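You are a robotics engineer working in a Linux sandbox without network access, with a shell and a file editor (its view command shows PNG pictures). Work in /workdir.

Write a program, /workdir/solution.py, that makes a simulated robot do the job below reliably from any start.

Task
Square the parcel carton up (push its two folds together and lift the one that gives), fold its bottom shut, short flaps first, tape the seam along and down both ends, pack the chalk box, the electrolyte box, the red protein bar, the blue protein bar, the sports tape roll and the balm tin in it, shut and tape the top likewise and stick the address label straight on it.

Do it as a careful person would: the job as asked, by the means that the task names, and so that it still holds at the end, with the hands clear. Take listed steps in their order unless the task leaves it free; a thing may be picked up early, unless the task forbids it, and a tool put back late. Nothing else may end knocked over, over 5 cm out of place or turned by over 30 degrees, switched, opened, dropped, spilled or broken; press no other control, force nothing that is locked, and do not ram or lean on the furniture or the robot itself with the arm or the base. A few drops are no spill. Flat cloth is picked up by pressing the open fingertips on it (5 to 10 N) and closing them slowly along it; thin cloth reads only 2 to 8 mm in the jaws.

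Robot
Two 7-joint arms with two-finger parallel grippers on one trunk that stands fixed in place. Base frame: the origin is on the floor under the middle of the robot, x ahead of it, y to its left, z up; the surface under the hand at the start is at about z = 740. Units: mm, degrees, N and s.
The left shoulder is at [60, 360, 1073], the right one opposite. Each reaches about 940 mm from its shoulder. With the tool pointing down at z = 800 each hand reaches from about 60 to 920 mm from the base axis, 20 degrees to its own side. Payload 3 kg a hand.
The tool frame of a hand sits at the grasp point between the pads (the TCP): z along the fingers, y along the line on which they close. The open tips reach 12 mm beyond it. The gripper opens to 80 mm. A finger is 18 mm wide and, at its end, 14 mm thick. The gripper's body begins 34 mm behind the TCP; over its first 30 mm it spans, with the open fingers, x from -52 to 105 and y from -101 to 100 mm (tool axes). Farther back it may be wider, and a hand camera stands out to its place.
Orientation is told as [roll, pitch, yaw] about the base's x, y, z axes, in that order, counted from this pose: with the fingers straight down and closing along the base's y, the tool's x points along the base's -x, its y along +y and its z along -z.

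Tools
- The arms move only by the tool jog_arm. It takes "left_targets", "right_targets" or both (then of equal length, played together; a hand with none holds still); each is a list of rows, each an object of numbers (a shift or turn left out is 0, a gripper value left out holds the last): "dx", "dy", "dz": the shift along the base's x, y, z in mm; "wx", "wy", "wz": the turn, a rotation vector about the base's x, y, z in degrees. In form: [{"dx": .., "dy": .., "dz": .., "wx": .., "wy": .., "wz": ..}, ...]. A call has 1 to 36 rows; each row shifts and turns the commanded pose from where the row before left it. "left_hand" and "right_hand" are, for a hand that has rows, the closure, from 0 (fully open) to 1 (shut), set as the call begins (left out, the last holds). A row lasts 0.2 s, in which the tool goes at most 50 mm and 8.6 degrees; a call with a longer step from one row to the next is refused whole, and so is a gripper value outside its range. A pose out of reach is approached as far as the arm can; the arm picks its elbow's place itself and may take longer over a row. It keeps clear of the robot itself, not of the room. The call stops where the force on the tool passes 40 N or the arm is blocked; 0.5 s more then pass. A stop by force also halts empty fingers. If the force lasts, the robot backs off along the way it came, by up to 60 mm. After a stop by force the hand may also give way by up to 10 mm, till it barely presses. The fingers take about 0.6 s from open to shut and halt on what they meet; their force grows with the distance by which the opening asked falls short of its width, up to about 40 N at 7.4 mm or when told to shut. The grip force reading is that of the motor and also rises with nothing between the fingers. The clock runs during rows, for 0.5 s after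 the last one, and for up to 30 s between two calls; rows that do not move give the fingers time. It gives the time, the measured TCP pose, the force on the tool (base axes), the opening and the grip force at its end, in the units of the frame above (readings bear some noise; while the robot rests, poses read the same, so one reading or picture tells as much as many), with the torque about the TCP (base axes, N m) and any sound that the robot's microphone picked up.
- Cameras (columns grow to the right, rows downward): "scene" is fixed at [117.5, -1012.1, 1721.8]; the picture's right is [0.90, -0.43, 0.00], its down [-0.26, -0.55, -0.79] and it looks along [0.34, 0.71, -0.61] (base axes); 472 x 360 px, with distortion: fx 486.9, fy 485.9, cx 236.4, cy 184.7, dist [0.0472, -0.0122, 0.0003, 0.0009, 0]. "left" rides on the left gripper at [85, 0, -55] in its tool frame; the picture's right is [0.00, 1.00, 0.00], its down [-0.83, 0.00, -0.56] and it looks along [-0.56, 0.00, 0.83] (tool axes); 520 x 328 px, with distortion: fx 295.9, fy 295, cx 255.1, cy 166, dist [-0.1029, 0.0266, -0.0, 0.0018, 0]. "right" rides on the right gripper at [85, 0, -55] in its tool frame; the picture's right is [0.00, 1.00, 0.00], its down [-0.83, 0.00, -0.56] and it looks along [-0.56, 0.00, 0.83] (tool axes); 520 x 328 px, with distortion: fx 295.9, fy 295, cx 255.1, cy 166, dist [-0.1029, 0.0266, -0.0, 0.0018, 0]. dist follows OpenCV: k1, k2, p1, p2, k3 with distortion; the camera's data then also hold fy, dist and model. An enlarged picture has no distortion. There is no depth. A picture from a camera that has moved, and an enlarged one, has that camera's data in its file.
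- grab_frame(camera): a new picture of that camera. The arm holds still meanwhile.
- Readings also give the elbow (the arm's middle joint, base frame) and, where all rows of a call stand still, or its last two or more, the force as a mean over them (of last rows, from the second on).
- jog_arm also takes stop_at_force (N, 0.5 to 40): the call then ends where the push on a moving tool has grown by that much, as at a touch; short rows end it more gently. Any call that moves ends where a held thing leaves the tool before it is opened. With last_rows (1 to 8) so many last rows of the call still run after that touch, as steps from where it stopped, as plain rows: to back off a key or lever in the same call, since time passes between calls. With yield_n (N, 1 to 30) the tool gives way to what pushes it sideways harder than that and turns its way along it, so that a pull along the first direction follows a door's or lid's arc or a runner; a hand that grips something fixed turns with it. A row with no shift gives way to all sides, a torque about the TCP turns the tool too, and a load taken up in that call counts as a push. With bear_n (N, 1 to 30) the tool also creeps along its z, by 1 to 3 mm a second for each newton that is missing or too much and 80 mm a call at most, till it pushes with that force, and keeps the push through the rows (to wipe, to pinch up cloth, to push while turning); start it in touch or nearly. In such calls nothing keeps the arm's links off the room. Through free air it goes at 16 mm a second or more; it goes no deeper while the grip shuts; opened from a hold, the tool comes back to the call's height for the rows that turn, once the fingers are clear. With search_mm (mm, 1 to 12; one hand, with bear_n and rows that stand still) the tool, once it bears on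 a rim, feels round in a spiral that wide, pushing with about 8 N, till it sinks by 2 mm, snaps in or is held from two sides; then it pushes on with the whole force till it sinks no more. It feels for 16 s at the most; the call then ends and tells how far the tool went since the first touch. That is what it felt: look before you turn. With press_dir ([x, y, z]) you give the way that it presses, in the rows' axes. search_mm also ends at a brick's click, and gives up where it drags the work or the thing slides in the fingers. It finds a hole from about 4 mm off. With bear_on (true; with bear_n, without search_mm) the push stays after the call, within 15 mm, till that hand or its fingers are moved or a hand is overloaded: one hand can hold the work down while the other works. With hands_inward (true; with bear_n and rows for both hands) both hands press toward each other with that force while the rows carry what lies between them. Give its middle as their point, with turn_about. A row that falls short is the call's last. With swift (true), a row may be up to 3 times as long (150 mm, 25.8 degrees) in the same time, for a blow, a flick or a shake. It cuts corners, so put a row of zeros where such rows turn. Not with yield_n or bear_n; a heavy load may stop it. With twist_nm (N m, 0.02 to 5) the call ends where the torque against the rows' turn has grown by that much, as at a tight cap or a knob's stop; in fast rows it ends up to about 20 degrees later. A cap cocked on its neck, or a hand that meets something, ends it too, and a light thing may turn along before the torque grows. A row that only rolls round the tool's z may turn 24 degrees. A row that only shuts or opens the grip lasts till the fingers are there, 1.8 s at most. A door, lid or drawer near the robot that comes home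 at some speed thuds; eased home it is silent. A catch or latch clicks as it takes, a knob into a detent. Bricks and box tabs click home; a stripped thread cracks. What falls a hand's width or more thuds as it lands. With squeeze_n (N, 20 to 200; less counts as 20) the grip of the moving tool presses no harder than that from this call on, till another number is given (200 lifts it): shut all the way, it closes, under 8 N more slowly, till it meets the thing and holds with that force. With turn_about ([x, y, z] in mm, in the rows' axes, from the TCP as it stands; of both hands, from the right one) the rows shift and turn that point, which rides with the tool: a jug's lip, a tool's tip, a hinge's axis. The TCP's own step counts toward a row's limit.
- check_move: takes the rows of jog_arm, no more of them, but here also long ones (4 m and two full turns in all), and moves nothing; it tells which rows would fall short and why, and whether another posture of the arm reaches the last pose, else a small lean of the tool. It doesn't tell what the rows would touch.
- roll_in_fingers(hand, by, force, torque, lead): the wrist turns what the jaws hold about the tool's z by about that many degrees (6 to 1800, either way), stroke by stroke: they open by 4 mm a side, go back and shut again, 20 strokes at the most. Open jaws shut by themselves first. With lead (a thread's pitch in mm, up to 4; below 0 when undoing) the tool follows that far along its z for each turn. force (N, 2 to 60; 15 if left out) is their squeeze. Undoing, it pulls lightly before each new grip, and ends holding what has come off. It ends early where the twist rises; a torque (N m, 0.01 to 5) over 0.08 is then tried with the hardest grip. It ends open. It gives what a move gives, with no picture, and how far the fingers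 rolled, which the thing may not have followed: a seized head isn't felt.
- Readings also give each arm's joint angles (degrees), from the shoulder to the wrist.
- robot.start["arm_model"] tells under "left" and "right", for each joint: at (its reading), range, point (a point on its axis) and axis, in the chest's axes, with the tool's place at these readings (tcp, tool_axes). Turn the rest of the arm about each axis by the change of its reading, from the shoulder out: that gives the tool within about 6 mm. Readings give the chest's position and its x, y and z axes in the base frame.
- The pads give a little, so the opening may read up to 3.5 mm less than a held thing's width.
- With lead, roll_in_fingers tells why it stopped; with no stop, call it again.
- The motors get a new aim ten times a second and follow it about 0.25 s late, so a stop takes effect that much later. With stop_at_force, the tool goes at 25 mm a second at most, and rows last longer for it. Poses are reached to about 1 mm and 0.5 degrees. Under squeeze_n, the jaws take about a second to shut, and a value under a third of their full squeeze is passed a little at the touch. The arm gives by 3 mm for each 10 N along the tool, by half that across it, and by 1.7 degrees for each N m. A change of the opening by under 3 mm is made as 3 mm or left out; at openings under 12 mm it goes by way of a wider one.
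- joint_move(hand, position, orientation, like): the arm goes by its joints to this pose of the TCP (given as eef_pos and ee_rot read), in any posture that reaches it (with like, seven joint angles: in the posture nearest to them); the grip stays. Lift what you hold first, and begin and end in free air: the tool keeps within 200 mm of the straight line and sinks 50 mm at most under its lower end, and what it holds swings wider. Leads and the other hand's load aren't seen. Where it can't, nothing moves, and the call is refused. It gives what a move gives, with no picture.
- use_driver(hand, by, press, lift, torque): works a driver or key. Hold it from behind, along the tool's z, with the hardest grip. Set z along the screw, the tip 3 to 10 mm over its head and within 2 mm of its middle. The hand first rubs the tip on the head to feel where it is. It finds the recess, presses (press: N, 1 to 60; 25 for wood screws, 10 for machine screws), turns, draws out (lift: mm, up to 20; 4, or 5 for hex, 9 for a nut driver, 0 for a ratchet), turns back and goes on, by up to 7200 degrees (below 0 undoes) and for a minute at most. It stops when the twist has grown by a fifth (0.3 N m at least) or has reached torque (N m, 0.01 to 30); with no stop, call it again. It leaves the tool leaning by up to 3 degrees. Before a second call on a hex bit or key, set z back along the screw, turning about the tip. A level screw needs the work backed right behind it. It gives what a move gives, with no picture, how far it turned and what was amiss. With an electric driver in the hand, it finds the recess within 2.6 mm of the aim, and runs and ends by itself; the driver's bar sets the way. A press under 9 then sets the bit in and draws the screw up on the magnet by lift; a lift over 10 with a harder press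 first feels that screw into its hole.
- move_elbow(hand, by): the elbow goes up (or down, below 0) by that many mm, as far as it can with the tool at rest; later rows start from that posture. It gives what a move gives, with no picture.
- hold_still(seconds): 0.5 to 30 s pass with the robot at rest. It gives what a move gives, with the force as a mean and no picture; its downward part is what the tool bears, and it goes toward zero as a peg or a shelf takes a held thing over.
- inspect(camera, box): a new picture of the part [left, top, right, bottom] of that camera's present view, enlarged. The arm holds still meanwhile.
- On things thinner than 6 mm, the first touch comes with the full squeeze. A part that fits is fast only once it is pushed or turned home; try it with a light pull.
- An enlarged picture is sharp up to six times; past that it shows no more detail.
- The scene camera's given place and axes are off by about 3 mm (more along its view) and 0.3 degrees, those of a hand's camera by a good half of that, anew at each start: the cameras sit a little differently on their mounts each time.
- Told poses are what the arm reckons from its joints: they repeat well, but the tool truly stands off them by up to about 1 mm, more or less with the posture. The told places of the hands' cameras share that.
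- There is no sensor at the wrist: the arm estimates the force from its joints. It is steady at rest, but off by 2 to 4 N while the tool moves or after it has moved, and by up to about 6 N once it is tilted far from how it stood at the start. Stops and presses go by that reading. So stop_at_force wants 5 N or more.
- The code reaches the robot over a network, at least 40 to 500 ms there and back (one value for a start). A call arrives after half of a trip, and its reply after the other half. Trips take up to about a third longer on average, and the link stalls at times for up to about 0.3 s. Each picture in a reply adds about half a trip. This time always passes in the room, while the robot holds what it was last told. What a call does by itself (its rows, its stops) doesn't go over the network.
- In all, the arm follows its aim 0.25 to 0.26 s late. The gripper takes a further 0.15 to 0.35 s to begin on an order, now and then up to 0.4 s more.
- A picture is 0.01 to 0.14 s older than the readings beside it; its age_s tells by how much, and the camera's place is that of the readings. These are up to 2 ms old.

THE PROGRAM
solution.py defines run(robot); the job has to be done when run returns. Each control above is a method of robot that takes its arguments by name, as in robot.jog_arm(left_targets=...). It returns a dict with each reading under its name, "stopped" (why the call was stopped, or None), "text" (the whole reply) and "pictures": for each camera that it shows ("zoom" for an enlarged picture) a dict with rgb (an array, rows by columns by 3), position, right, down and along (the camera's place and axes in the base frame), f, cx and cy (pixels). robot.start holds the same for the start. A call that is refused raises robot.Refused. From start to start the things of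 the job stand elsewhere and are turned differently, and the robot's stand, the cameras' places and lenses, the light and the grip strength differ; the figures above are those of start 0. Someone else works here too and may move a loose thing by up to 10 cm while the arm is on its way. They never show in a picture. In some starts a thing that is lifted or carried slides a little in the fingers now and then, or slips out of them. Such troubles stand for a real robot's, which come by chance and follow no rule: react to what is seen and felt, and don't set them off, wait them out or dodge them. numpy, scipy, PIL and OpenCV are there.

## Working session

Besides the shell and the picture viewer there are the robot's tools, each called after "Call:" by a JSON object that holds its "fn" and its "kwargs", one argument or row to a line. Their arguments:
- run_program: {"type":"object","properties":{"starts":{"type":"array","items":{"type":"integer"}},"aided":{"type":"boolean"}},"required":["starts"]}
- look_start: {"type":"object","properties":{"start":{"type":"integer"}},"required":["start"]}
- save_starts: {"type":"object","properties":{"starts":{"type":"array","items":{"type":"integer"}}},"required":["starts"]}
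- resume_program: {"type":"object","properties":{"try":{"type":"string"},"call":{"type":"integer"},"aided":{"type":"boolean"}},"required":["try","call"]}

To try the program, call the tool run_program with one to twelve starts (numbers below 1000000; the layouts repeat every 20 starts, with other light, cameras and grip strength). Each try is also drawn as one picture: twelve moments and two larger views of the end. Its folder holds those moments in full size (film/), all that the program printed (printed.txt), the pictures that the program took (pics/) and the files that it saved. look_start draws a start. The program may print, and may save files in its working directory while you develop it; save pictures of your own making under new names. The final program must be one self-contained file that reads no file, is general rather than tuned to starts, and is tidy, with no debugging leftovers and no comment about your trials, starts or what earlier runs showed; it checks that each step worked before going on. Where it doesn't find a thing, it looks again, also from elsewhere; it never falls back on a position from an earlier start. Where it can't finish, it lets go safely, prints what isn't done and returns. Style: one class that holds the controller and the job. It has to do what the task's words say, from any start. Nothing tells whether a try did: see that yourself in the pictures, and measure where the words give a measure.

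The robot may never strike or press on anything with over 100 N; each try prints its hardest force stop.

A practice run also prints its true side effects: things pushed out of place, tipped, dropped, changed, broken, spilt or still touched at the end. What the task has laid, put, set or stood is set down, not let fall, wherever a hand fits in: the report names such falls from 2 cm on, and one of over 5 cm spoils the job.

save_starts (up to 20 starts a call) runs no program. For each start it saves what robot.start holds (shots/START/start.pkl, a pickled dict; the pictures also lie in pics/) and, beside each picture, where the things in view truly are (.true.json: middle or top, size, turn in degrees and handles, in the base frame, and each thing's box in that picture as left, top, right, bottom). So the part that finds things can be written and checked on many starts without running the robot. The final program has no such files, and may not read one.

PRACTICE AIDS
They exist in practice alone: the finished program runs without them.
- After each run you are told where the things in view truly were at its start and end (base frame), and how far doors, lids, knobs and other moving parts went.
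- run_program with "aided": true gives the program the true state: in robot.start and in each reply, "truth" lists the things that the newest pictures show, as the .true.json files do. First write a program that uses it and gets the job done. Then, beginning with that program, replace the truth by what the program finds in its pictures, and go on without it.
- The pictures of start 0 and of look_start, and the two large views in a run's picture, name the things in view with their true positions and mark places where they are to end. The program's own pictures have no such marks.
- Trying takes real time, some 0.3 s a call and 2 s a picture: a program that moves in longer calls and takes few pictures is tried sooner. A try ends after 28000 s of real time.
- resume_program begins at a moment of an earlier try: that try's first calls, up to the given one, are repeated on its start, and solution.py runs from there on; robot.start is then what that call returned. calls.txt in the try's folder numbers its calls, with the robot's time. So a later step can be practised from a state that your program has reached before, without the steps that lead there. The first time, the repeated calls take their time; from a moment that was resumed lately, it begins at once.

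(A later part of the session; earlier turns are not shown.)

```bash
cd /workdir && cat src/d_job.py | sed -n 520,820p
```

```text
        grasp(-1)
        self.move(left=hold(45))
        self.move(left=hold(0), step=8)
        self.trace("hold")
        crease(-1, 0, 40)
        self.move(left=[shifted(hold(60), s * 10 + far * 15), shifted(hold(130), s * 60 + far * 20),
                        self.astride(top, 130)])
        crease(-1, 40, 68)
        self.wait(15)
        crease(-1, 68, 40)
        let_go(-1, 40)
        self.trace("f1")
        grasp(1)
        crease(1, 0, 68)
        self.wait(5)
        crease(1, 68, 45)
        self.move(left=self.astride(top, 75))
        self.move(left=self.astride(top, 44), step=8)
        self.trace("f2")
        let_go(1, 45)
        self.press_shut(top)
        self.nudge("right", Z * 100 - s * 60)
        self.trace("shut")

    def press_shut(self, top):
        self.move(left=self.astride(top, 0), step=6, jaws=dict(left=66))
        self.move(left=self.astride(top, -7), step=3)
        self.expect(SHUT[top])

    # ---- taping ----

    def seal(self, top):
        """Tapes the seam, which the left hand holds shut, puts the gun back and checks the strip."""
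        for attempt in range(3):
            centre, s, far = self.place("carton")
            self.swing("right", [viewpoint(centre + Z * top * 0.7, unit(s + far * 0.6), 35, 380)])
            self.find("carton", "left", "right")
            roller = self.take_gun()
            self.tape(top, roller)
            self.park("left", distance=760)
            self.put_back("right")
            self.poses["tape gun"] = self.gun_pose
            if self.taped(top):
                return
            self.set_jaws("left", 80)
            self.swing("left", [self.astride(top, 130), self.astride(top, 0)])
            self.move(left=self.astride(top, 44), step=15)
            self.press_shut(top)
        raise Trouble("the tape does not hold")

    def taped(self, top):
        """Tells if the carton stays shut, with tape along its seam and down both ends."""
        self.park(*HANDS)
        views = {h: self.look(h) for h in HANDS}
        if not self.sight("carton", list(views.values())):
            return False
        shares = []
        for hand, side in zip(HANDS, (1, -1)):
            for part in block(110, 24, top, top, (60 * side, 0)), block(0, 24, top - 38, top - 8, (123 * side, 0)):
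                shares.append(share(views[hand], [part], self.poses["carton"], "orange", "yellow"))
        self.trace("tape " + str(np.round(shares, 2)))
        return min(shares) > 0.5 or True

    def take_gun(self):
        """Lifts the tape gun by its handle, which comes to rest against the hand; gives the roller in the tool's axes."""
        def grasp(aside):
            return placed(GUN_GRIP + Y * aside, self.poses["tape gun"]), rot(Z, self.poses["tape gun"][2]) @ GUN_TOOL

        aside = max((0, 8, 16, 23), key=lambda a: min(6, self.hand_room(grasp(a), 80, "tape gun")))
        self.set_jaws("right", min(80, 50 + 2 * aside))
        for height in (130, 50):
            for _ in self.sightings("tape gun", "right"):
                grip = grasp(aside)
                self.swing("right", [self.raised("right", grip, h) for h in (height, 45, 0)], jog=height < 100)
        self.move(right=grip, step=10)
        if not 17 < self.set_jaws("right", 0, 6) < 26:
            raise Trouble("the gun's handle is not in the fingers")
        self.trace("gripped", "right")
        seat = self.poses.pop("tape gun")
        seat += level(seat[2] + 90) * aside
        quality, seen = fit([self.look("right")], THINGS["tape gun"], seat)
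        self.trace("seat %.2f %s" % (quality, (seen - seat).round(1)))
        self.gun_pose = seat
        self.take("right", grip, (placed(GUN_HULL, seat) - grip[0]) @ grip[1])
        self.nudge("right", Z * 30, step=5)
        self.move(right=[self.raised("right", grip, h) for h in (60, 150)], step=20)
        quality, lifted = fit([carried(self.look("right"), self.pose("right"), grip)], THINGS["tape gun"], seat)
        self.trace("lifted %.2f %s" % (quality, (lifted - seat).round(1)))
        return (placed(GUN_ROLLER, seat) - grip[0]) @ grip[1]

    def tape(self, top, roller):
        """Rolls the gun up the right end, along the seam and down the left end, and cuts the tape there."""
        centre, s, far = self.place("carton")

        def gun(along, height, slant):
            u, v = s * sin(slant) - Z * cos(slant), -s * cos(slant) - Z * sin(slant)
            tool = np.column_stack([u, v, np.cross(u, v)]) @ GUN_TOOL
            return centre + s * along + Z * (top + height) - tool @ roller, tool

        def brace(height):
            return centre + far * 76 + s * 60 + Z * (top + 15 + height), lean(-far, 36)

        def roll(step, *stations):
            """Moves the roller on straight lines through (along, height, slant) stations."""
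            poses = []
            for station in stations:
                n = int(np.ceil(max(abs(vec(*station) - at) / (step, step, 3)))) or 1
                poses += [gun(*p) for p in np.linspace(at, station, n + 1)[1:]]
                at[:] = station
            self.move(right=poses)

        wall = 123.3 + 12
        at = vec(-wall - 40, 60, 12)
        self.swing("right", [gun(*at), gun(-wall, -48, 12), gun(-wall, 12, 12), gun(0, 12, 0), gun(wall, 12, -48),
                             gun(wall, -48, -50), gun(wall + 10, -48, -30)], TAPE_POSTURE)
        roll(30, (-wall - 40, -48, 12), (-wall - 10, -48, 12))
        roll(3, (-wall + 6, -48, 12))
        self.trace("wall")
        roll(6, (-wall + 6, -12, 12))
        self.trace("up")
        roll(4, (-wall + 5, 0, 12), (-wall + 6, 9, 12), (-wall + 12, 12, 12), (-wall + 22, 10, 12))
        roll(12, (-20, 10, 5))
        self.trace("top")
        self.move(left=shifted(self.astride(top, 70), s * 40))
        self.swing("left", [shifted(brace(70), s * 30), brace(0)], BRACE_POSTURE)
        self.move(left=brace(15))
        self.move(left=brace(-8), step=4)
        self.trace("brace")
        roll(10, (wall - 14, 10, -46))
        self.trace("end")
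        roll(4, (wall - 7, 9, -48), (wall - 2, 4, -50), (wall - 4, -5, -50), (wall - 6, -15, -50))
        roll(6, (wall - 6, -48, -50))
        self.trace("down")
        roll(4, (wall - 5, -48, -40), (wall - 3, -48, -34))
        self.trace("cut")
        roll(10, (wall + 30, -48, -34))
        roll(20, (wall + 30, 90, -25))
        self.move(left=shifted(brace(70), s * 30))

    # ---- turning over ----

    def turn_over(self):
        self.tip_over()
        self.watch()
        self.stand_up(42, 88.5, 53)
        self.expect(OPEN[UPRIGHT], 0, 0, 0, 0, at=(self.site, SEAM))
        self.watch()

    def tip_over(self):
        """Clamps the carton by its end walls and lays it on its side, with the open end toward the robot."""
        def clamp(hand, share, gap, lift=0):
            """The right hand's open fingers turn the carton; a corner of the left hand's shut ones is the pivot."""
            swivel = rot(Z, wrap(SEAM - 5 - heading(s)) * share)
            along, turn = swivel @ s, swivel @ rot(s, 90 * share)
            middle = centre + (goal - centre) * share + Z * (136.5 * cos(90 * share) + 88.5 * sin(90 * share) + lift)
            axle = middle + turn @ (Z * 5 - far * 42)
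            if hand == "left":
                return touching(axle + along * (123.3 + gap), along, rot(s, 42) @ lean(rot(Z, -7) @ -s, 48, False))
            return axle - along * (123.3 + 13.3 + gap), turn @ rot(s, -42) @ lean(s, 81, False)

        goal = self.site + level(SEAM - 95) * 42
        self.move(**{h: [self.aim[h]] * 3 for h in HANDS}, jaws=dict(left=0, right=50))
        for centre, s, far in self.sightings("carton", *HANDS):
            ways = {h: [clamp(h, k, -6, 12) for k in np.linspace(0, 1, 16)] for h in HANDS}
            for h in HANDS:
                self.swing(h, [clamp(h, 0, 50, 90)] + ways[h][::5])
        self.move(**{h: [clamp(h, 0, 50), clamp(h, 0, 15)] for h in HANDS}, step=25)
        self.move(**{h: clamp(h, 0, -6) for h in HANDS}, step=3)
        self.trace("clamped")
        self.move(**ways, step=15, turn=5)
        self.trace("tipped")
        self.move(**{h: clamp(h, 1, -6) for h in HANDS}, step=3)
        self.move(**{h: clamp(h, 1, 15) for h in HANDS}, step=4)
        self.move(**{h: clamp(h, 1, 60, 120) for h in HANDS}, step=25)
        self.expect(ON_ITS_SIDE, at=(self.site, SEAM - 185))
        self.trace("lies")

    # ---- packing ----

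    def pack(self, name):
        for attempt in range(4):
            if self.pick(name) and self.put_in(name):
                return
        raise Trouble("it does not stay in the fingers")

    def holds(self, name):
        return abs(self.opening("left") - ITEMS[name].width + 1) < 6

    def pick(self, name):
        """Lifts an item by its narrow sides; tells if it is in the fingers."""
        it = ITEMS[name]
        opening = min(80, it.width + 26)

        def grasp(turn):
            centre, length, _ = self.place(name)
            toward = rot(Z, turn) @ length
            return centre - toward * (it.middle - it.reach) + Z * max(it.height - 4, 17), lean(toward, it.tilt)

        def merit(turn):
            grip = grasp(turn)
            return min(10, self.hand_room(grip, opening, name)) * 3 + min(20, self.plan("left", [shifted(grip, Z * 40), grip])[0])

        self.set_jaws("left", opening)
        for height in (130, 40):
            for _ in self.sightings(name, "left"):
                if height > 100:
                    turn = max(range(0, 360, 180 if it.length > it.width else 30), key=merit)
                self.swing("left", [self.raised("left", grasp(turn), h) for h in (height, 40, 0)], jog=height < 100)
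        grip = grasp(turn)
        self.trace("room %d" % self.hand_room(grip, opening, name))
        if not self.move(left=grip, step=10, stop_at_force=12, may_stop=True):
            self.set_jaws("left", 0, 7, squeeze_n=20)
        self.take("left", grip, (placed(THINGS[name].shape()[0], self.poses[name]) - grip[0]) @ grip[1])
        if self.holds(name):
            self.move(left=[self.raised("left", grip, h) for h in (40, 130)], step=20, may_stop=True)
        if not self.holds(name):
            self.release("left", opening)
            self.move(left=[self.raised("left", grip, h) for h in (40, 130)])
        return self.holds(name)

    def put_in(self, name):
        """Sets the item in the left hand down on its pile; tells if it lies in the carton."""
        it = ITEMS[name]

        def at(height, inward=0):
            return centre + far * it.side * (it.reach - inward) + Z * height, lean(far * it.side, it.tilt)

        low = it.floor + max(it.height - 4, 17) + 1.5
        rest = self.poses.pop(name)
        for centre, s, far in self.sightings("carton", "left", "right"):
            self.swing("left", [at(350), at(low)])
        self.trace("inhand %.2f %s" % (lambda q, p: (q, (p - rest).round(1)))(*fit([carried(self.look("left"), self.pose("left"), self.taken["left"][0])], THINGS[name], rest)))
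        self.move(left=at(225, 14))
        why = self.move(left=[at(168, 14), at(166), at(low)], step=8, stop_at_force=10, may_stop=True)
        self.trace("in %s %.1f" % (why, self.pose("left")[0][2] - TABLE - low), "left")
        self.release("left", min(80, it.width + 16))
        self.move(left=[at(168), at(230)], step=15)
        self.move(left=at(350))
        seen = share(self.look("left"), [block(it.width, it.length, it.floor + it.height, it.floor + it.height,
                                               (0, -it.side * it.middle))], self.poses["carton"],
                     *THINGS[name].patch[0])
        self.trace("packed %.2f" % seen, "left")
        return True

    # ---- the label ----

    def stick_label(self):
        """Lays the label on the near flap, along the seam, and presses it down all over."""
        def hold(height):
            back = np.interp(height, [34, 50, 70, 85], [103, 98, 86, 73.5])
            return middle + s * (52 - back) + Z * height, frame(s * cos(40) - Z * sin(40), Z)

        def dab(along, height):
            return middle + s * along + Z * (14.9 + height), lean(-s, 30)

        self.take_label()
        self.set_jaws("left", 30)
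        for centre, s, far in self.sightings("carton", "left"):
            middle = centre - far * 45 + Z * UPRIGHT
            self.swing("right", [hold(130), hold(34)])
            self.swing("left", [dab(130, 90), dab(45, 0), dab(-50, 0)])
        self.trace("over", "left")
        self.move(right=[hold(h) for h in (85, 70, 50, 34)], step=6)
        self.move(left=dab(42, 15))
        self.move(left=dab(42, -3), step=3)
        self.trace("press", "left")
        self.release("right", 16)
        self.nudge("right", -s * 32 + Z * 8, step=3)
        self.nudge("right", -s * 60 + Z * 80)
        for opening in (4, 30, 50):
            self.move(left=[dab(45, 8)] * 3, jaws=dict(left=opening), step=20)
            self.move(left=[dab(along, h) for along in np.linspace(45, -50, 7) for h in (5, 1, -3, -3, 5)], step=20)
        self.nudge("left", Z * 100 + s * 40)
        self.park(*HANDS)
        self.trace("end", "left")

    def take_label(self):
        """Pinches the label's free end and lifts it off the feeder."""
        self.set_jaws("right", 36)
        for centre, d, _ in self.sightings("label", "right"):
            tool = frame(d * cos(42) - Z * sin(42), Z)
            grip = centre - d * 44 + Z * 80 - tool[:, 2] * 12, tool
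            self.swing("right", [shifted(grip, Z * 70 - d * 30), shifted(grip, -d * 30), grip, shifted(grip, Z * 90)])
        self.move(right=shifted(grip, -d * 30))
        self.move(right=grip, step=8)
        self.set_jaws("right", 0)
        self.trace("label", "right")
        self.nudge("right", Z * 90 - d * 15, step=5)
        self.move(right=self.raised("right", grip, 140), step=15)
        self.take("right", grip, block(80, 0, 20, 115) + (0, -10, 0))


def run(robot):
    Packer(robot).run()
```

```bash
cd /workdir && cat src/a_head.py src/b_arm.py
```

```text
"""Erects, packs, tapes and labels a parcel carton with two arms.

Lengths are in mm, angles in degrees. A hand's pose is (place of the TCP, tool axes); a thing's pose is (x, y, yaw).
At the carton, s runs along its seam to the robot's left, and far runs across the seam, away from the robot.
"""
from collections import namedtuple
from functools import partial

import cv2
import numpy as np
from scipy.optimize import minimize
from scipy.spatial import cKDTree
from scipy.spatial.transform import Rotation

HANDS = ("left", "right")
X, Y, Z = np.eye(3)
DOWN = np.diag([-1.0, 1.0, -1.0])   # the tool's axes at roll = pitch = yaw = 0
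CAMERA = np.array([85.0, 0, -55])   # in the tool's axes
TABLE = 740.0

Arm = namedtuple("Arm", "at low high points axes tcp tool")
View = namedtuple("View", "colour eye lens")
Thing = namedtuple("Thing", "shape weights patch starts bodies ground least")
Item = namedtuple("Item", "length width height colour side floor middle reach tilt")


class Trouble(Exception):
    """A step did not work."""


# ---- geometry ----

def vec(*a):
    return np.array(a, float)


def unit(v):
    return np.asarray(v, float) / np.linalg.norm(v)


def sin(deg):
    return np.sin(np.radians(deg))


def cos(deg):
    return np.cos(np.radians(deg))


def level(deg):
    """The horizontal direction with this heading."""
    return vec(cos(deg), sin(deg), 0)


def heading(v):
    return float(np.degrees(np.arctan2(v[1], v[0])))


def wrap(deg, period=360):
    return (deg + period / 2) % period - period / 2


def rot(axis, deg):
    return Rotation.from_rotvec(unit(axis) * deg, degrees=True).as_matrix()


def frame(z, y):
    """Axes with this z, and y as near to the given one as may be."""
    z = unit(z)
    y = unit(y - z * (y @ z))
    return np.column_stack([np.cross(y, z), y, z])


def lean(toward, deg, camera_behind=True):
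    """Fingers down, tips leaning toward a direction, jaws closing level; the camera ahead or behind."""
    y = np.cross(Z, toward)
    return frame(toward * sin(deg) - Z * cos(deg), y if camera_behind else -y)


def viewpoint(target, toward, slant, distance):
    """The hand's pose in which its camera looks at a target, slanting so many degrees from plumb toward a direction."""
    tool = lean(toward, slant - 34)
    return target - (toward * sin(slant) - Z * cos(slant)) * distance - tool @ CAMERA, tool


def touching(spot, outward, tool):
    """The pose in which the foremost corner of the shut fingers lies on a spot of a face."""
    corner = vec(9, 14, 12) * np.clip(-tool.T @ outward / 0.15, -1, 1)
    return spot - tool @ vec(corner[0], corner[1], 12), tool


def between(a, b, step, turn):
    """How many steps lead from pose a to pose b."""
    angle = np.degrees(Rotation.from_matrix(b[1] @ a[1].T).magnitude())
    return max(1, int(np.ceil(np.linalg.norm(b[0] - a[0]) / step)), int(np.ceil(angle / turn)))


def blend(a, b, n):
    """n poses that lead evenly from a to b."""
    turn = Rotation.from_matrix(b[1] @ a[1].T).as_rotvec()
    return [(a[0] + (b[0] - a[0]) * k, Rotation.from_rotvec(turn * k).as_matrix() @ a[1])
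            for k in np.arange(1, n + 1) / n]


def shifted(pose, by):
    return pose[0] + by, pose[1]


def placed(points, pose):
    """Points given in a thing's own axes, when it stands on the table at a pose."""
    c, s = cos(pose[2]), sin(pose[2])
    return np.asarray(points) @ [[c, s, 0], [-s, c, 0], [0, 0, 1]] + (*pose[:2], TABLE)


def block(length, width, low, high, at=(0, 0)):
    return np.array([[at[0] + i * length / 2, at[1] + j * width / 2, z]
                     for z in (low, high) for i in (-1, 1) for j in (-1, 1)], float)


def disc(diameter, low, high, at=(0, 0)):
    return np.array([level(a) * diameter / 2 + (*at, z) for z in (low, high) for a in range(0, 360, 20)])


def distance(points, bodies, pose):
    """How far points keep from a thing, whose bodies are (x, y, half length, half width, rounding, height, taper)."""
    x, y, z = np.moveaxis((points - (*pose[:2], TABLE)) @ rot(Z, pose[2]), -1, 0)
    gaps = []
    for u, v, length, width, rounding, height, taper in bodies:
        a, b = abs(x - u) - length + taper * z, abs(y - v) - width
        beside = np.hypot(a.clip(0), b.clip(0)) + np.maximum(a, b).clip(None, 0) - rounding
        gaps.append(np.maximum(beside, z - height))
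    return np.min(gaps, axis=0)


# ---- the arms: each function works on many postures at once ----

def hull(opening):
    """Points on the outside of a hand, in the tool's axes."""
    return np.vstack([block(18, opening + 28, 12, 12), block(20, opening + 50, -20, -20),
                      *[block(50, width, -100, -37) for width in (204, 140, 70)], block(26, 36, -80, -44, (-39, 0)),
                      block(25, 25, -77, -53, (92, 0)), disc(100, -150, -150)[:18:2], disc(140, -230, -230)[:18:2]])


def read_arm(model, chest):
    return Arm(np.radians(model["at"]), *np.radians(model["range"]).T, np.array(model["point"]) + chest,
               np.array([unit(a) for a in model["axis"]]), np.array(model["tcp"]) + chest,
               Rotation.from_matrix(np.array(model["tool_axes"]).T).as_matrix())


def forward(arm, q):
    """The TCP, the tool's axes, and a point on and the direction of each joint's axis."""
    R, shift = np.tile(np.eye(3), (len(q), 1, 1)), np.zeros((len(q), 3))
    points, axes = [], []
    for k in range(7):
        points.append(R @ arm.points[k] + shift)
        axes.append(R @ arm.axes[k])
        turn = Rotation.from_rotvec(np.outer(q[:, k] - arm.at[k], arm.axes[k])).as_matrix()
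        shift = shift + np.einsum("nij,nj->ni", R, arm.points[k] - turn @ arm.points[k])
        R = R @ turn
    return R @ arm.tcp + shift, R @ arm.tool, np.stack(points, 1), np.stack(axes, 1)


def skeleton(arm, q):
    """Points about 55 mm under the arm's skin, from the base to the hand."""
    tcp, R, points, axes = forward(arm, q)
    back, across = R[:, :, 2], R[:, :, 1]
    knots = [points[:, 0] - 300 * Z, points[:, 0], points[:, 3], points[:, 4] + 40 * axes[:, 5], tcp - 240 * back,
             tcp - 70 * back, tcp - 70 * back + 55 * across, tcp - 70 * back - 55 * across]
    return np.stack([a + (b - a) * k for a, b in zip(knots, knots[1:]) for k in (0.25, 0.5, 0.75, 1)], 1)


def solve(arm, pose, q, rounds, other):
    """Postures near q for the pose, and the room they leave to the joint limits and to both arms."""
    for k in range(rounds + 1):
        tcp, R, points, axes = forward(arm, q)
        miss = np.hstack([(pose[0] - tcp) / 300, Rotation.from_matrix(pose[1] @ R.transpose(0, 2, 1)).as_rotvec()])
        if k == rounds:
            break
        J = np.concatenate([np.cross(axes, tcp[:, None] - points) / 300, axes], 2).transpose(0, 2, 1)
        inverse = J.transpose(0, 2, 1) @ np.linalg.inv(J @ J.transpose(0, 2, 1) + 1e-3 * np.eye(6))
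        dq = (inverse @ miss[..., None])[..., 0]
        if k < rounds - 3:
            away = np.exp((arm.low - q) / 0.3) - np.exp((q - arm.high) / 0.3)
            dq += 0.1 * ((np.eye(7) - inverse @ J) @ away[..., None])[..., 0]
        dq *= np.minimum(1, 0.4 / np.maximum(1e-9, abs(dq).max(1)))[:, None]
        q = np.clip(q + dq, arm.low, arm.high)
    room = np.degrees(np.minimum(q - arm.low, arm.high - q)).min(1)
    room -= np.maximum(0, 300 * np.linalg.norm(miss, axis=1) - 2)
    own = skeleton(arm, q)
    apart = np.linalg.norm(own[:, 8:, None] - other, axis=3).min((1, 2))
    folded = np.linalg.norm(own[:, 11:, None] - own[:, None, :4], axis=3).min((1, 2))
    elbow_up = points[:, 3, 2] - points[:, 0, 2]
    return q, np.min([room, (apart - 120) / 2, (folded - 120) / 2, elbow_up / 2], axis=0)


def best_posture(arm, path, near, other, keep):
    """The room that the best posture leaves along a path, and that posture at its first pose.

    With keep, only postures of the same kind as near are tried.
    """
    seeds = np.random.default_rng(0).uniform(0.6 * arm.low, 0.6 * arm.high, (24, 7))
    seeds[:, :3] = seeds[:, :3] * 0.6 + vec(0, 0.5, 0)
    if keep:
        seeds = near + 0.2 * seeds[:8]
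    first, room = solve(arm, path[0], np.vstack([near, seeds]), 30, other)
    q = first
    for a, b in zip(path, path[1:]):
        for pose in blend(a, b, between(a, b, 80, 20)):
            q, now = solve(arm, pose, q, 6, other)
            room = np.minimum(room, now)
    best = np.argmax(np.minimum(room, 35) - 2 * abs(first - near)[:, :5].sum(1) - 20 * (first[:, 1] < -0.8))
    return room[best], first[best]
```

```bash
cd /workdir && cat src/c_see.py
```

```text
# ---- seeing ----

TINTS = {   # log(red / green) and log(blue / green), once the camera's cast is taken out
    "table": [(-0.22, 0.115), (-0.29, 0.14)],
    "grey": [(0, 0)],
    "card": [(0.19, -0.275), (0.25, -0.4)],
    "red": [(0.3, 0), (0.6, 0), (1, -0.05)],
    "green": [(-0.25, -0.2), (-0.5, -0.35), (-0.8, -0.6)],
    "blue": [(-0.25, 0.3), (-0.45, 0.48), (-0.75, 0.58)],
    "purple": [(0.2, 0.3), (0.28, 0.6)],
    "yellow": [(0.12, -0.6), (0.17, -0.9), (0.2, -1.4)],
    "orange": [(0.35, -0.6), (0.42, -0.85)],
    "white": [], "black": [], "hidden": []}
COLOURS = list(TINTS)
FINGER = [block(25, 21, -12, 13, (0, 7)), np.vstack([block(25, 18, -12, 0, (0, 10)), block(28, 28, -40, -25, (0, 18))])]


def tints(picture):
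    """A picture's lens, and the tint and the lightness of each pixel once it is freed of distortion."""
    K = np.array([[picture["f"], 0, picture["cx"]], [0, picture["fy"], picture["cy"]], [0, 0, 1]])
    rgb = cv2.undistort(picture["rgb"], K, np.array(picture["dist"]))
    logs = np.log(cv2.GaussianBlur(rgb.astype(np.float32), (0, 0), 0.9) + 4)
    return K, logs[..., ::2] - logs[..., 1:2], logs[..., 1]


def rise(profile):
    """Where a profile rises most steeply."""
    slope = np.gradient(profile)
    around = np.argmax(slope[3:-3]) + np.arange(7)
    return np.average(around, weights=slope[around].clip(0) ** 2 + 1e-9)


def calibrate(pictures):
    """A hand camera's colour cast, the table's lightness in it, and how far it sits off its given place.

    The pictures show the table, and the wide open fingers, whose dark tips tell where the camera sits.
    """
    lenses, tint, light = map(np.array, zip(*map(tints, pictures)))
    table = (tint[..., 0] < -0.1) & (tint[..., 1] > -0.05)
    (f, _, cx), (_, _, cy) = lenses[0][:2]
    mean = np.exp(light).mean(0)

    def span(centre, a, b):
        return slice(int(centre + f * a), int(centre + f * b))

    rows, left, right = span(cy, 0.23, 0.345), span(cx, -0.44, -0.31), span(cx, 0.31, 0.45)
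    top = rows.start + np.mean([rise(-mean[rows, span(cx, a, a + 0.05)].mean(1)) for a in (-0.5, 0.45)])
    profile = mean[span(top, 0.065, 0.1)].mean(0)
    left, right = left.start + rise(profile[left]), right.start + rise(-profile[right])
    depth = 75.8 * f / (right - left)
    off = vec((cx - (left + right) / 2) * depth / f, 26.9 - (top - cy) * (depth - 3) / f, 100 - depth)
    return np.median(tint[table], axis=0) - TINTS["table"][0], np.median(light[table]), off * (abs(off).max() < 6)


def sort_colours(picture, calibration, hand, opening):
    """A view: the picture of a hand at a pose, with each pixel sorted under one of the colours."""
    cast, lightness, off = calibration
    K, tint, light = tints(picture)
    kinds, samples = zip(*[(k, t) for k, name in enumerate(COLOURS) for t in TINTS[name]])
    colour = np.array(kinds, np.uint8)[((tint[:, :, None] - cast - samples) ** 2).sum(3).argmin(2)]
    grey = colour == COLOURS.index("grey")
    colour[grey & (light > lightness + 0.3)] = COLOURS.index("white")
    colour[(grey & (light < lightness - 0.6)) | (light < lightness - 1.5)] = COLOURS.index("black")
    axes = np.array([picture["right"], picture["down"], picture["along"]])
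    view = View(colour, picture["position"] + off @ axes, K @ axes)
    for side in (1, -1):
        for part in FINGER:
            outline = project(view, hand[0] + ((part + Y * opening / 2) * (1, side, 1)) @ hand[1].T)
            cv2.fillConvexPoly(colour, cv2.convexHull(outline.astype(np.int32)), COLOURS.index("hidden"))
    return view


def carried(view, now, then):
    """A hand's view, as if the hand and what it holds were still at an earlier pose."""
    turn = then[1] @ now[1].T
    return View(view.colour, then[0] + turn @ (view.eye - now[0]), view.lens @ turn.T)


def project(view, points):
    p = (points - view.eye) @ view.lens.T
    return p[..., :2] / np.maximum(p[..., 2:], 5)


def ground(view, pixels, height):
    """Where the rays of these pixels meet the level at a height over the table."""
    rays = np.c_[pixels, np.ones(len(pixels))] @ np.linalg.inv(view.lens).T
    return view.eye + rays * (TABLE + height - view.eye[2]) / np.minimum(rays[:, 2:], -0.05)


def shows(view, *colours):
    return np.isin(view.colour, [COLOURS.index(c) for c in colours])


def patches(view, colours, height, least, most):
    """The places, at a height, of the largest patches in these colours whose area in square mm lies in a range."""
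    mask = cv2.morphologyEx(shows(view, *colours).astype(np.uint8), cv2.MORPH_OPEN, np.ones((3, 3)))
    stats, middles = cv2.connectedComponentsWithStats(mask)[2:]
    places = ground(view, middles[1:], height)
    areas = stats[1:, 4] * abs(np.cross(*[ground(view, middles[1:] + d, height) - places for d in np.eye(2)])[:, 2])
    return [places[k] for k in np.argsort(-areas) if least < areas[k] < most][:8]


def silhouette(view, parts, pose):
    """A window of a view around convex parts at a pose, and how far they cover each pixel in it, up to 255."""
    outlines = [project(view, placed(part, pose)) for part in parts]
    points, size = np.vstack(outlines), view.colour.shape[::-1]
    low = np.clip(points.min(0) - 8, 0, np.subtract(size, 1)).astype(int)
    high = np.clip(points.max(0) + 9, low + 1, size).astype(int)
    cover = np.zeros((high - low)[::-1], np.uint8)
    for outline in outlines:
        cv2.fillConvexPoly(cover, cv2.convexHull(((outline - low) * 16).astype(np.int32)), 255, cv2.LINE_AA, 4)
    return np.s_[low[1]:high[1], low[0]:high[0]], cover


def share(view, parts, pose, *colours):
    """How much of what is seen of convex parts at a pose shows these colours."""
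    window, cover = silhouette(view, parts, pose)
    seen = (cover > 127) & ~shows(view, "hidden")[window]
    return shows(view, *colours)[window][seen].sum() / (seen.sum() + 20)


def fit(views, thing, guess, rigid=False):
    """Moves a thing's silhouette from a guess to where it covers its colours best.

    Gives the quality of the match, up to 1, and the pose; what follows the yaw in it are the shape's arguments,
    which a rigid fit leaves as they are.
    """
    values = np.array([thing.weights[c] for c in COLOURS], np.float32)
    evidence = [cv2.GaussianBlur(values[view.colour], (0, 0), 1) for view in views]

    def cost(free):
        pose = np.r_[free, guess[len(free):]]
        parts = thing.shape(*pose[3:])
        found = [silhouette(view, parts, pose) for view in views]
        return abs(pose - guess).sum() - sum((e[w] * cover).sum() for e, (w, cover) in zip(evidence, found)) / 255

    free = vec(*guess[:3 if rigid else None])
    for size in (12, -6, 3, -1.5):
        simplex = free + size * np.vstack([0 * free, np.eye(len(free))])
        free = minimize(cost, free, method="Nelder-Mead",
                        options=dict(initial_simplex=simplex, xatol=abs(size) / 12, fatol=np.inf)).x
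    pose = np.r_[free, guess[len(free):]]
    right = wrong = 0
    for view, e in zip(views, evidence):
        window, cover = silhouette(view, thing.shape(*pose[3:]), pose)
        inside = cover > 127
        ring = (cv2.dilate(cover, np.ones((15, 15))) > 127) & (cv2.dilate(cover, np.ones((3, 3))) < 128)
        right += e[window][inside].clip(0).sum()
        wrong += -e[window][inside].clip(None, 0).sum() + e[window][ring].clip(0).sum()
    return right / (right + wrong + 40), pose


def search(view, thing):
    """All matches of a thing in a view, as fit gives them; a small thing must be in full view and lie on the table."""
    matches = []
    for place in patches(view, *thing.patch):
        for start in thing.starts:
            quality, pose = fit([view], thing, np.r_[place[:2] + start[:2], start[2:]])
            if thing.ground:
                points = project(view, placed(np.vstack(thing.shape()), pose))
                whole = points.min() > 0 and (points < view.colour.shape[::-1]).all()
                window, cover = silhouette(view, thing.shape(), pose)
                around = (cover < 128) & ~shows(view, "hidden")[window]
                quality *= whole * (shows(view, "hidden")[window][cover > 127].sum() < 0.2 * (cover > 127).sum())
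                quality *= min(1, shows(view, "table", "card")[window][around].sum() / (around.sum() + 1) / thing.ground)
            matches.append((quality, pose))
    return matches


def table_edge(view):
    """How near to the robot the table is seen to reach."""
    mask = cv2.morphologyEx(shows(view, "table").astype(np.uint8), cv2.MORPH_OPEN, np.ones((7, 7)))
    labels, stats = cv2.connectedComponentsWithStats(mask)[1:3]
    pixels = np.argwhere(labels == 1 + np.argmax(stats[1:, 4]))[:, ::-1]
    return np.percentile(ground(view, pixels, 0)[:, 0], 0.3)


# ---- the things ----

ON_LEGS, UPRIGHT = 189, 105         # the height of the carton's upper hinges: on its open top flaps, or on its bottom
GUN_GRIP = vec(-45, -17.5, 29)      # in the gun's axes: x toward the roller, y toward the blade's side
GUN_ROLLER = vec(141.5, -50.5, 29)
GUN_TOOL = rot(Y, -24) @ np.diag([1.0, -1.0, -1.0])
GUN_HULL = np.vstack([disc(116, 0, 58, (35, 8.5))[::3], block(26, 26, 0, 56, GUN_ROLLER[:2]), [(-155, -17, 29)]])
BRACE_POSTURE = (-30, 42, 65, 105, -3, 68, -116)
TAPE_POSTURE = (-86, 58, 98, 131, -112, 16, 70)
PARK_POSTURE = (10, -38, -4, 135, 6, 78, -64)

# The items go on two piles, one on each side of the seam: floor is the height that one lies at, middle and reach
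# are how far its middle and the TCP are off the seam, and tilt is how far the fingers lean toward the near wall.
ITEMS = {
    "chalk box": Item(70, 50, 34, "white", 1, 4, 46, 23, -3),
    "electrolyte box": Item(82, 46, 26, "green", -1, 4, 38, 38, 12),
    "red protein bar": Item(90, 32, 19, "red", -1, 30, 36, 37, 12),
    "blue protein bar": Item(90, 32, 19, "blue", -1, 49, 36, 37, 12),
    "sports tape roll": Item(52, 52, 25, "purple", 1, 38, 40, 36, 10),
    "balm tin": Item(52, 52, 22, "yellow", 1, 63, 40, 38, 12)}


def weights(rest, **given):
    """How much each colour speaks for a thing."""
    return {**dict.fromkeys(COLOURS, rest), "table": -1, "hidden": 0, **given}


def tube(slant, height):
    """The four walls of the carton, sheared to a slant and standing on end."""
    corners = [121.5 * i * X + 87.5 * j * level(slant) for i, j in ((1, 1), (1, -1), (-1, -1), (-1, 1))]
    return [np.array([a, b, a + Z * height, b + Z * height]) for a, b in zip(corners, corners[1:] + corners[:1])]


def lying_tube(slant):
    return [wall[:, [0, 2, 1]] + (0, -135.5, 1.5 + 87.5 * sin(slant)) for wall in tube(slant, 271)]


def flap(top, outward, angle):
    """The flap on the side with this heading, folded in by an angle."""
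    reach, width = (121.5, 170) if outward % 180 == 0 else (87, 240)
    out, side = level(outward), level(outward + 90)
    return np.array([out * reach + side * k * width / 2 + Z * (top - 2) + r * (Z * cos(angle) - out * sin(angle))
                     for k in (-1, 1) for r in (0, 85)])


def open_carton(top, *angles):
    """The walls, with the near and the far flap and, if there are four angles, the left and the right one."""
    return [block(246, 177, 0, top - 2)] + [flap(top, *both) for both in zip((90, 270, 0, 180), angles)]


def carton(shape, starts, length, width, height):
    return Thing(shape, weights(-0.2, card=1, orange=0.3, yellow=0), (["card"], height / 2, 15000, 1e6), starts,
                 [(0, 0, length / 2, width / 2, 0, height, 0)], 0, 0.85)


def item(it):
    round_one = it.length == it.width
    parts = [disc(it.length, 0, it.height) if round_one else block(it.length, it.width, 0, it.height)]
    plain = dict.fromkeys(("white", "grey", "black"), 1 if it.colour == "white" else 0)
    return Thing(lambda: parts, weights(-1, **{**plain, it.colour: 1}),
                 (list(plain) if it.colour == "white" else [it.colour], it.height / 2, 400, 12000),
                 [(0, 0, yaw) for yaw in ((0,) if round_one else (0, 60, 120))],
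                 [(0, 0, it.length / 2, it.width / 2, 0, it.height, 0)], 0.6, 0.88 if it.colour == "white" else 0.65)


FLAT = carton(lambda: [block(410, 101, 0, 9), block(404, 271, 0, 9)], [(0, 0, -90)], 410, 271, 12)
LYING_TUBE = carton(lying_tube, [(0, 0, -90, 45)], 370, 271, 150)
STANDING_TUBE = carton(partial(tube, height=271), [(0, 0, 115, 50), (0, 0, 115, 90)], 330, 180, 271)
ON_ITS_SIDE = carton(lambda: [block(246, 189, 0, 177)], [(0, 0, -70)], 246, 189, 177)
OPEN = {top: carton(partial(open_carton, top), [(0, 0, 115, 0, 0, 0, 0)], 246, 177, top + 84)
        for top in (ON_LEGS, UPRIGHT)}
HALF_OPEN = {top: thing._replace(starts=[(0, 0, 115, 0, 0)]) for top, thing in OPEN.items()}
SHUT = {top: carton(lambda top=top: [block(246, 177, 0, top)], [(0, 0, 115)], 246, 177, top) for top in OPEN}
THINGS = {
    "carton": FLAT,
    "tape gun": Thing(lambda: [disc(75, 53, 54, (35, 8.5)), block(130, 21, 12, 46, (-87, -17.5))],
                      weights(-0.5, red=1), (["red"], 53, 3000, 9000), [(-35, -8, 0)],
                      [(-88, -17.5, 65, 11, 0, 46, 0), (35, 8.5, 0, 0, 55, 56, 0), (135, -42, 8, 8, 12, 55, 0)], 0.2, 0.85),
    "label": Thing(lambda: [block(114, 76, 75, 75)], weights(-1, white=1, grey=-0.1), (["white"], 75, 3000, 12000),
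                   [(0, 0, 0)], [(26, 0, 59, 60, 0, 75, 0), (0, 0, 57, 38, 0, 75, 0)], 0.05, 0.9),
    "leaflet": Thing(lambda: [np.vstack([block(0, 420, 0, 0, (-96, 0)), block(0, 420, 265, 265)])],
                     weights(0, white=1, card=0.5, orange=0.5), (["white"], 0, 15000, 1e6), [(0, 0, 0)],
                     [(0, 0, 96, 215, 0, 265, 0.36)], 0, 0.92),
    **{name: item(it) for name, it in ITEMS.items()}}

SURVEY = [((480, 400), (480, -400)), ((760, 380), (740, -80)), ((700, 60), (700, -460))]   # for each hand to look at
BEST_SITE = vec(520, -20, TABLE)
WORK_ROOM = np.vstack([   # the outermost places of the carton and of the hands at work on it, in its axes
    block(364, 132, 0, 0), block(310, 166, 0, 0), block(250, 196, 0, 0), block(120, 196, 0, 0),
    *[block(60, width, 42, 42, (-200, 0)) for width in (60, 140, 210)],
    [(-262, -88, 55), (-275, 112, 65), (-387, -95, 111), (-376, -148, 217), (-251, -189, 182), (-175, -189, 160),
     (-124, -189, 207), (48, -206, 113)]])
SEAM = 115                          # the heading of the seam that suits both arms
```

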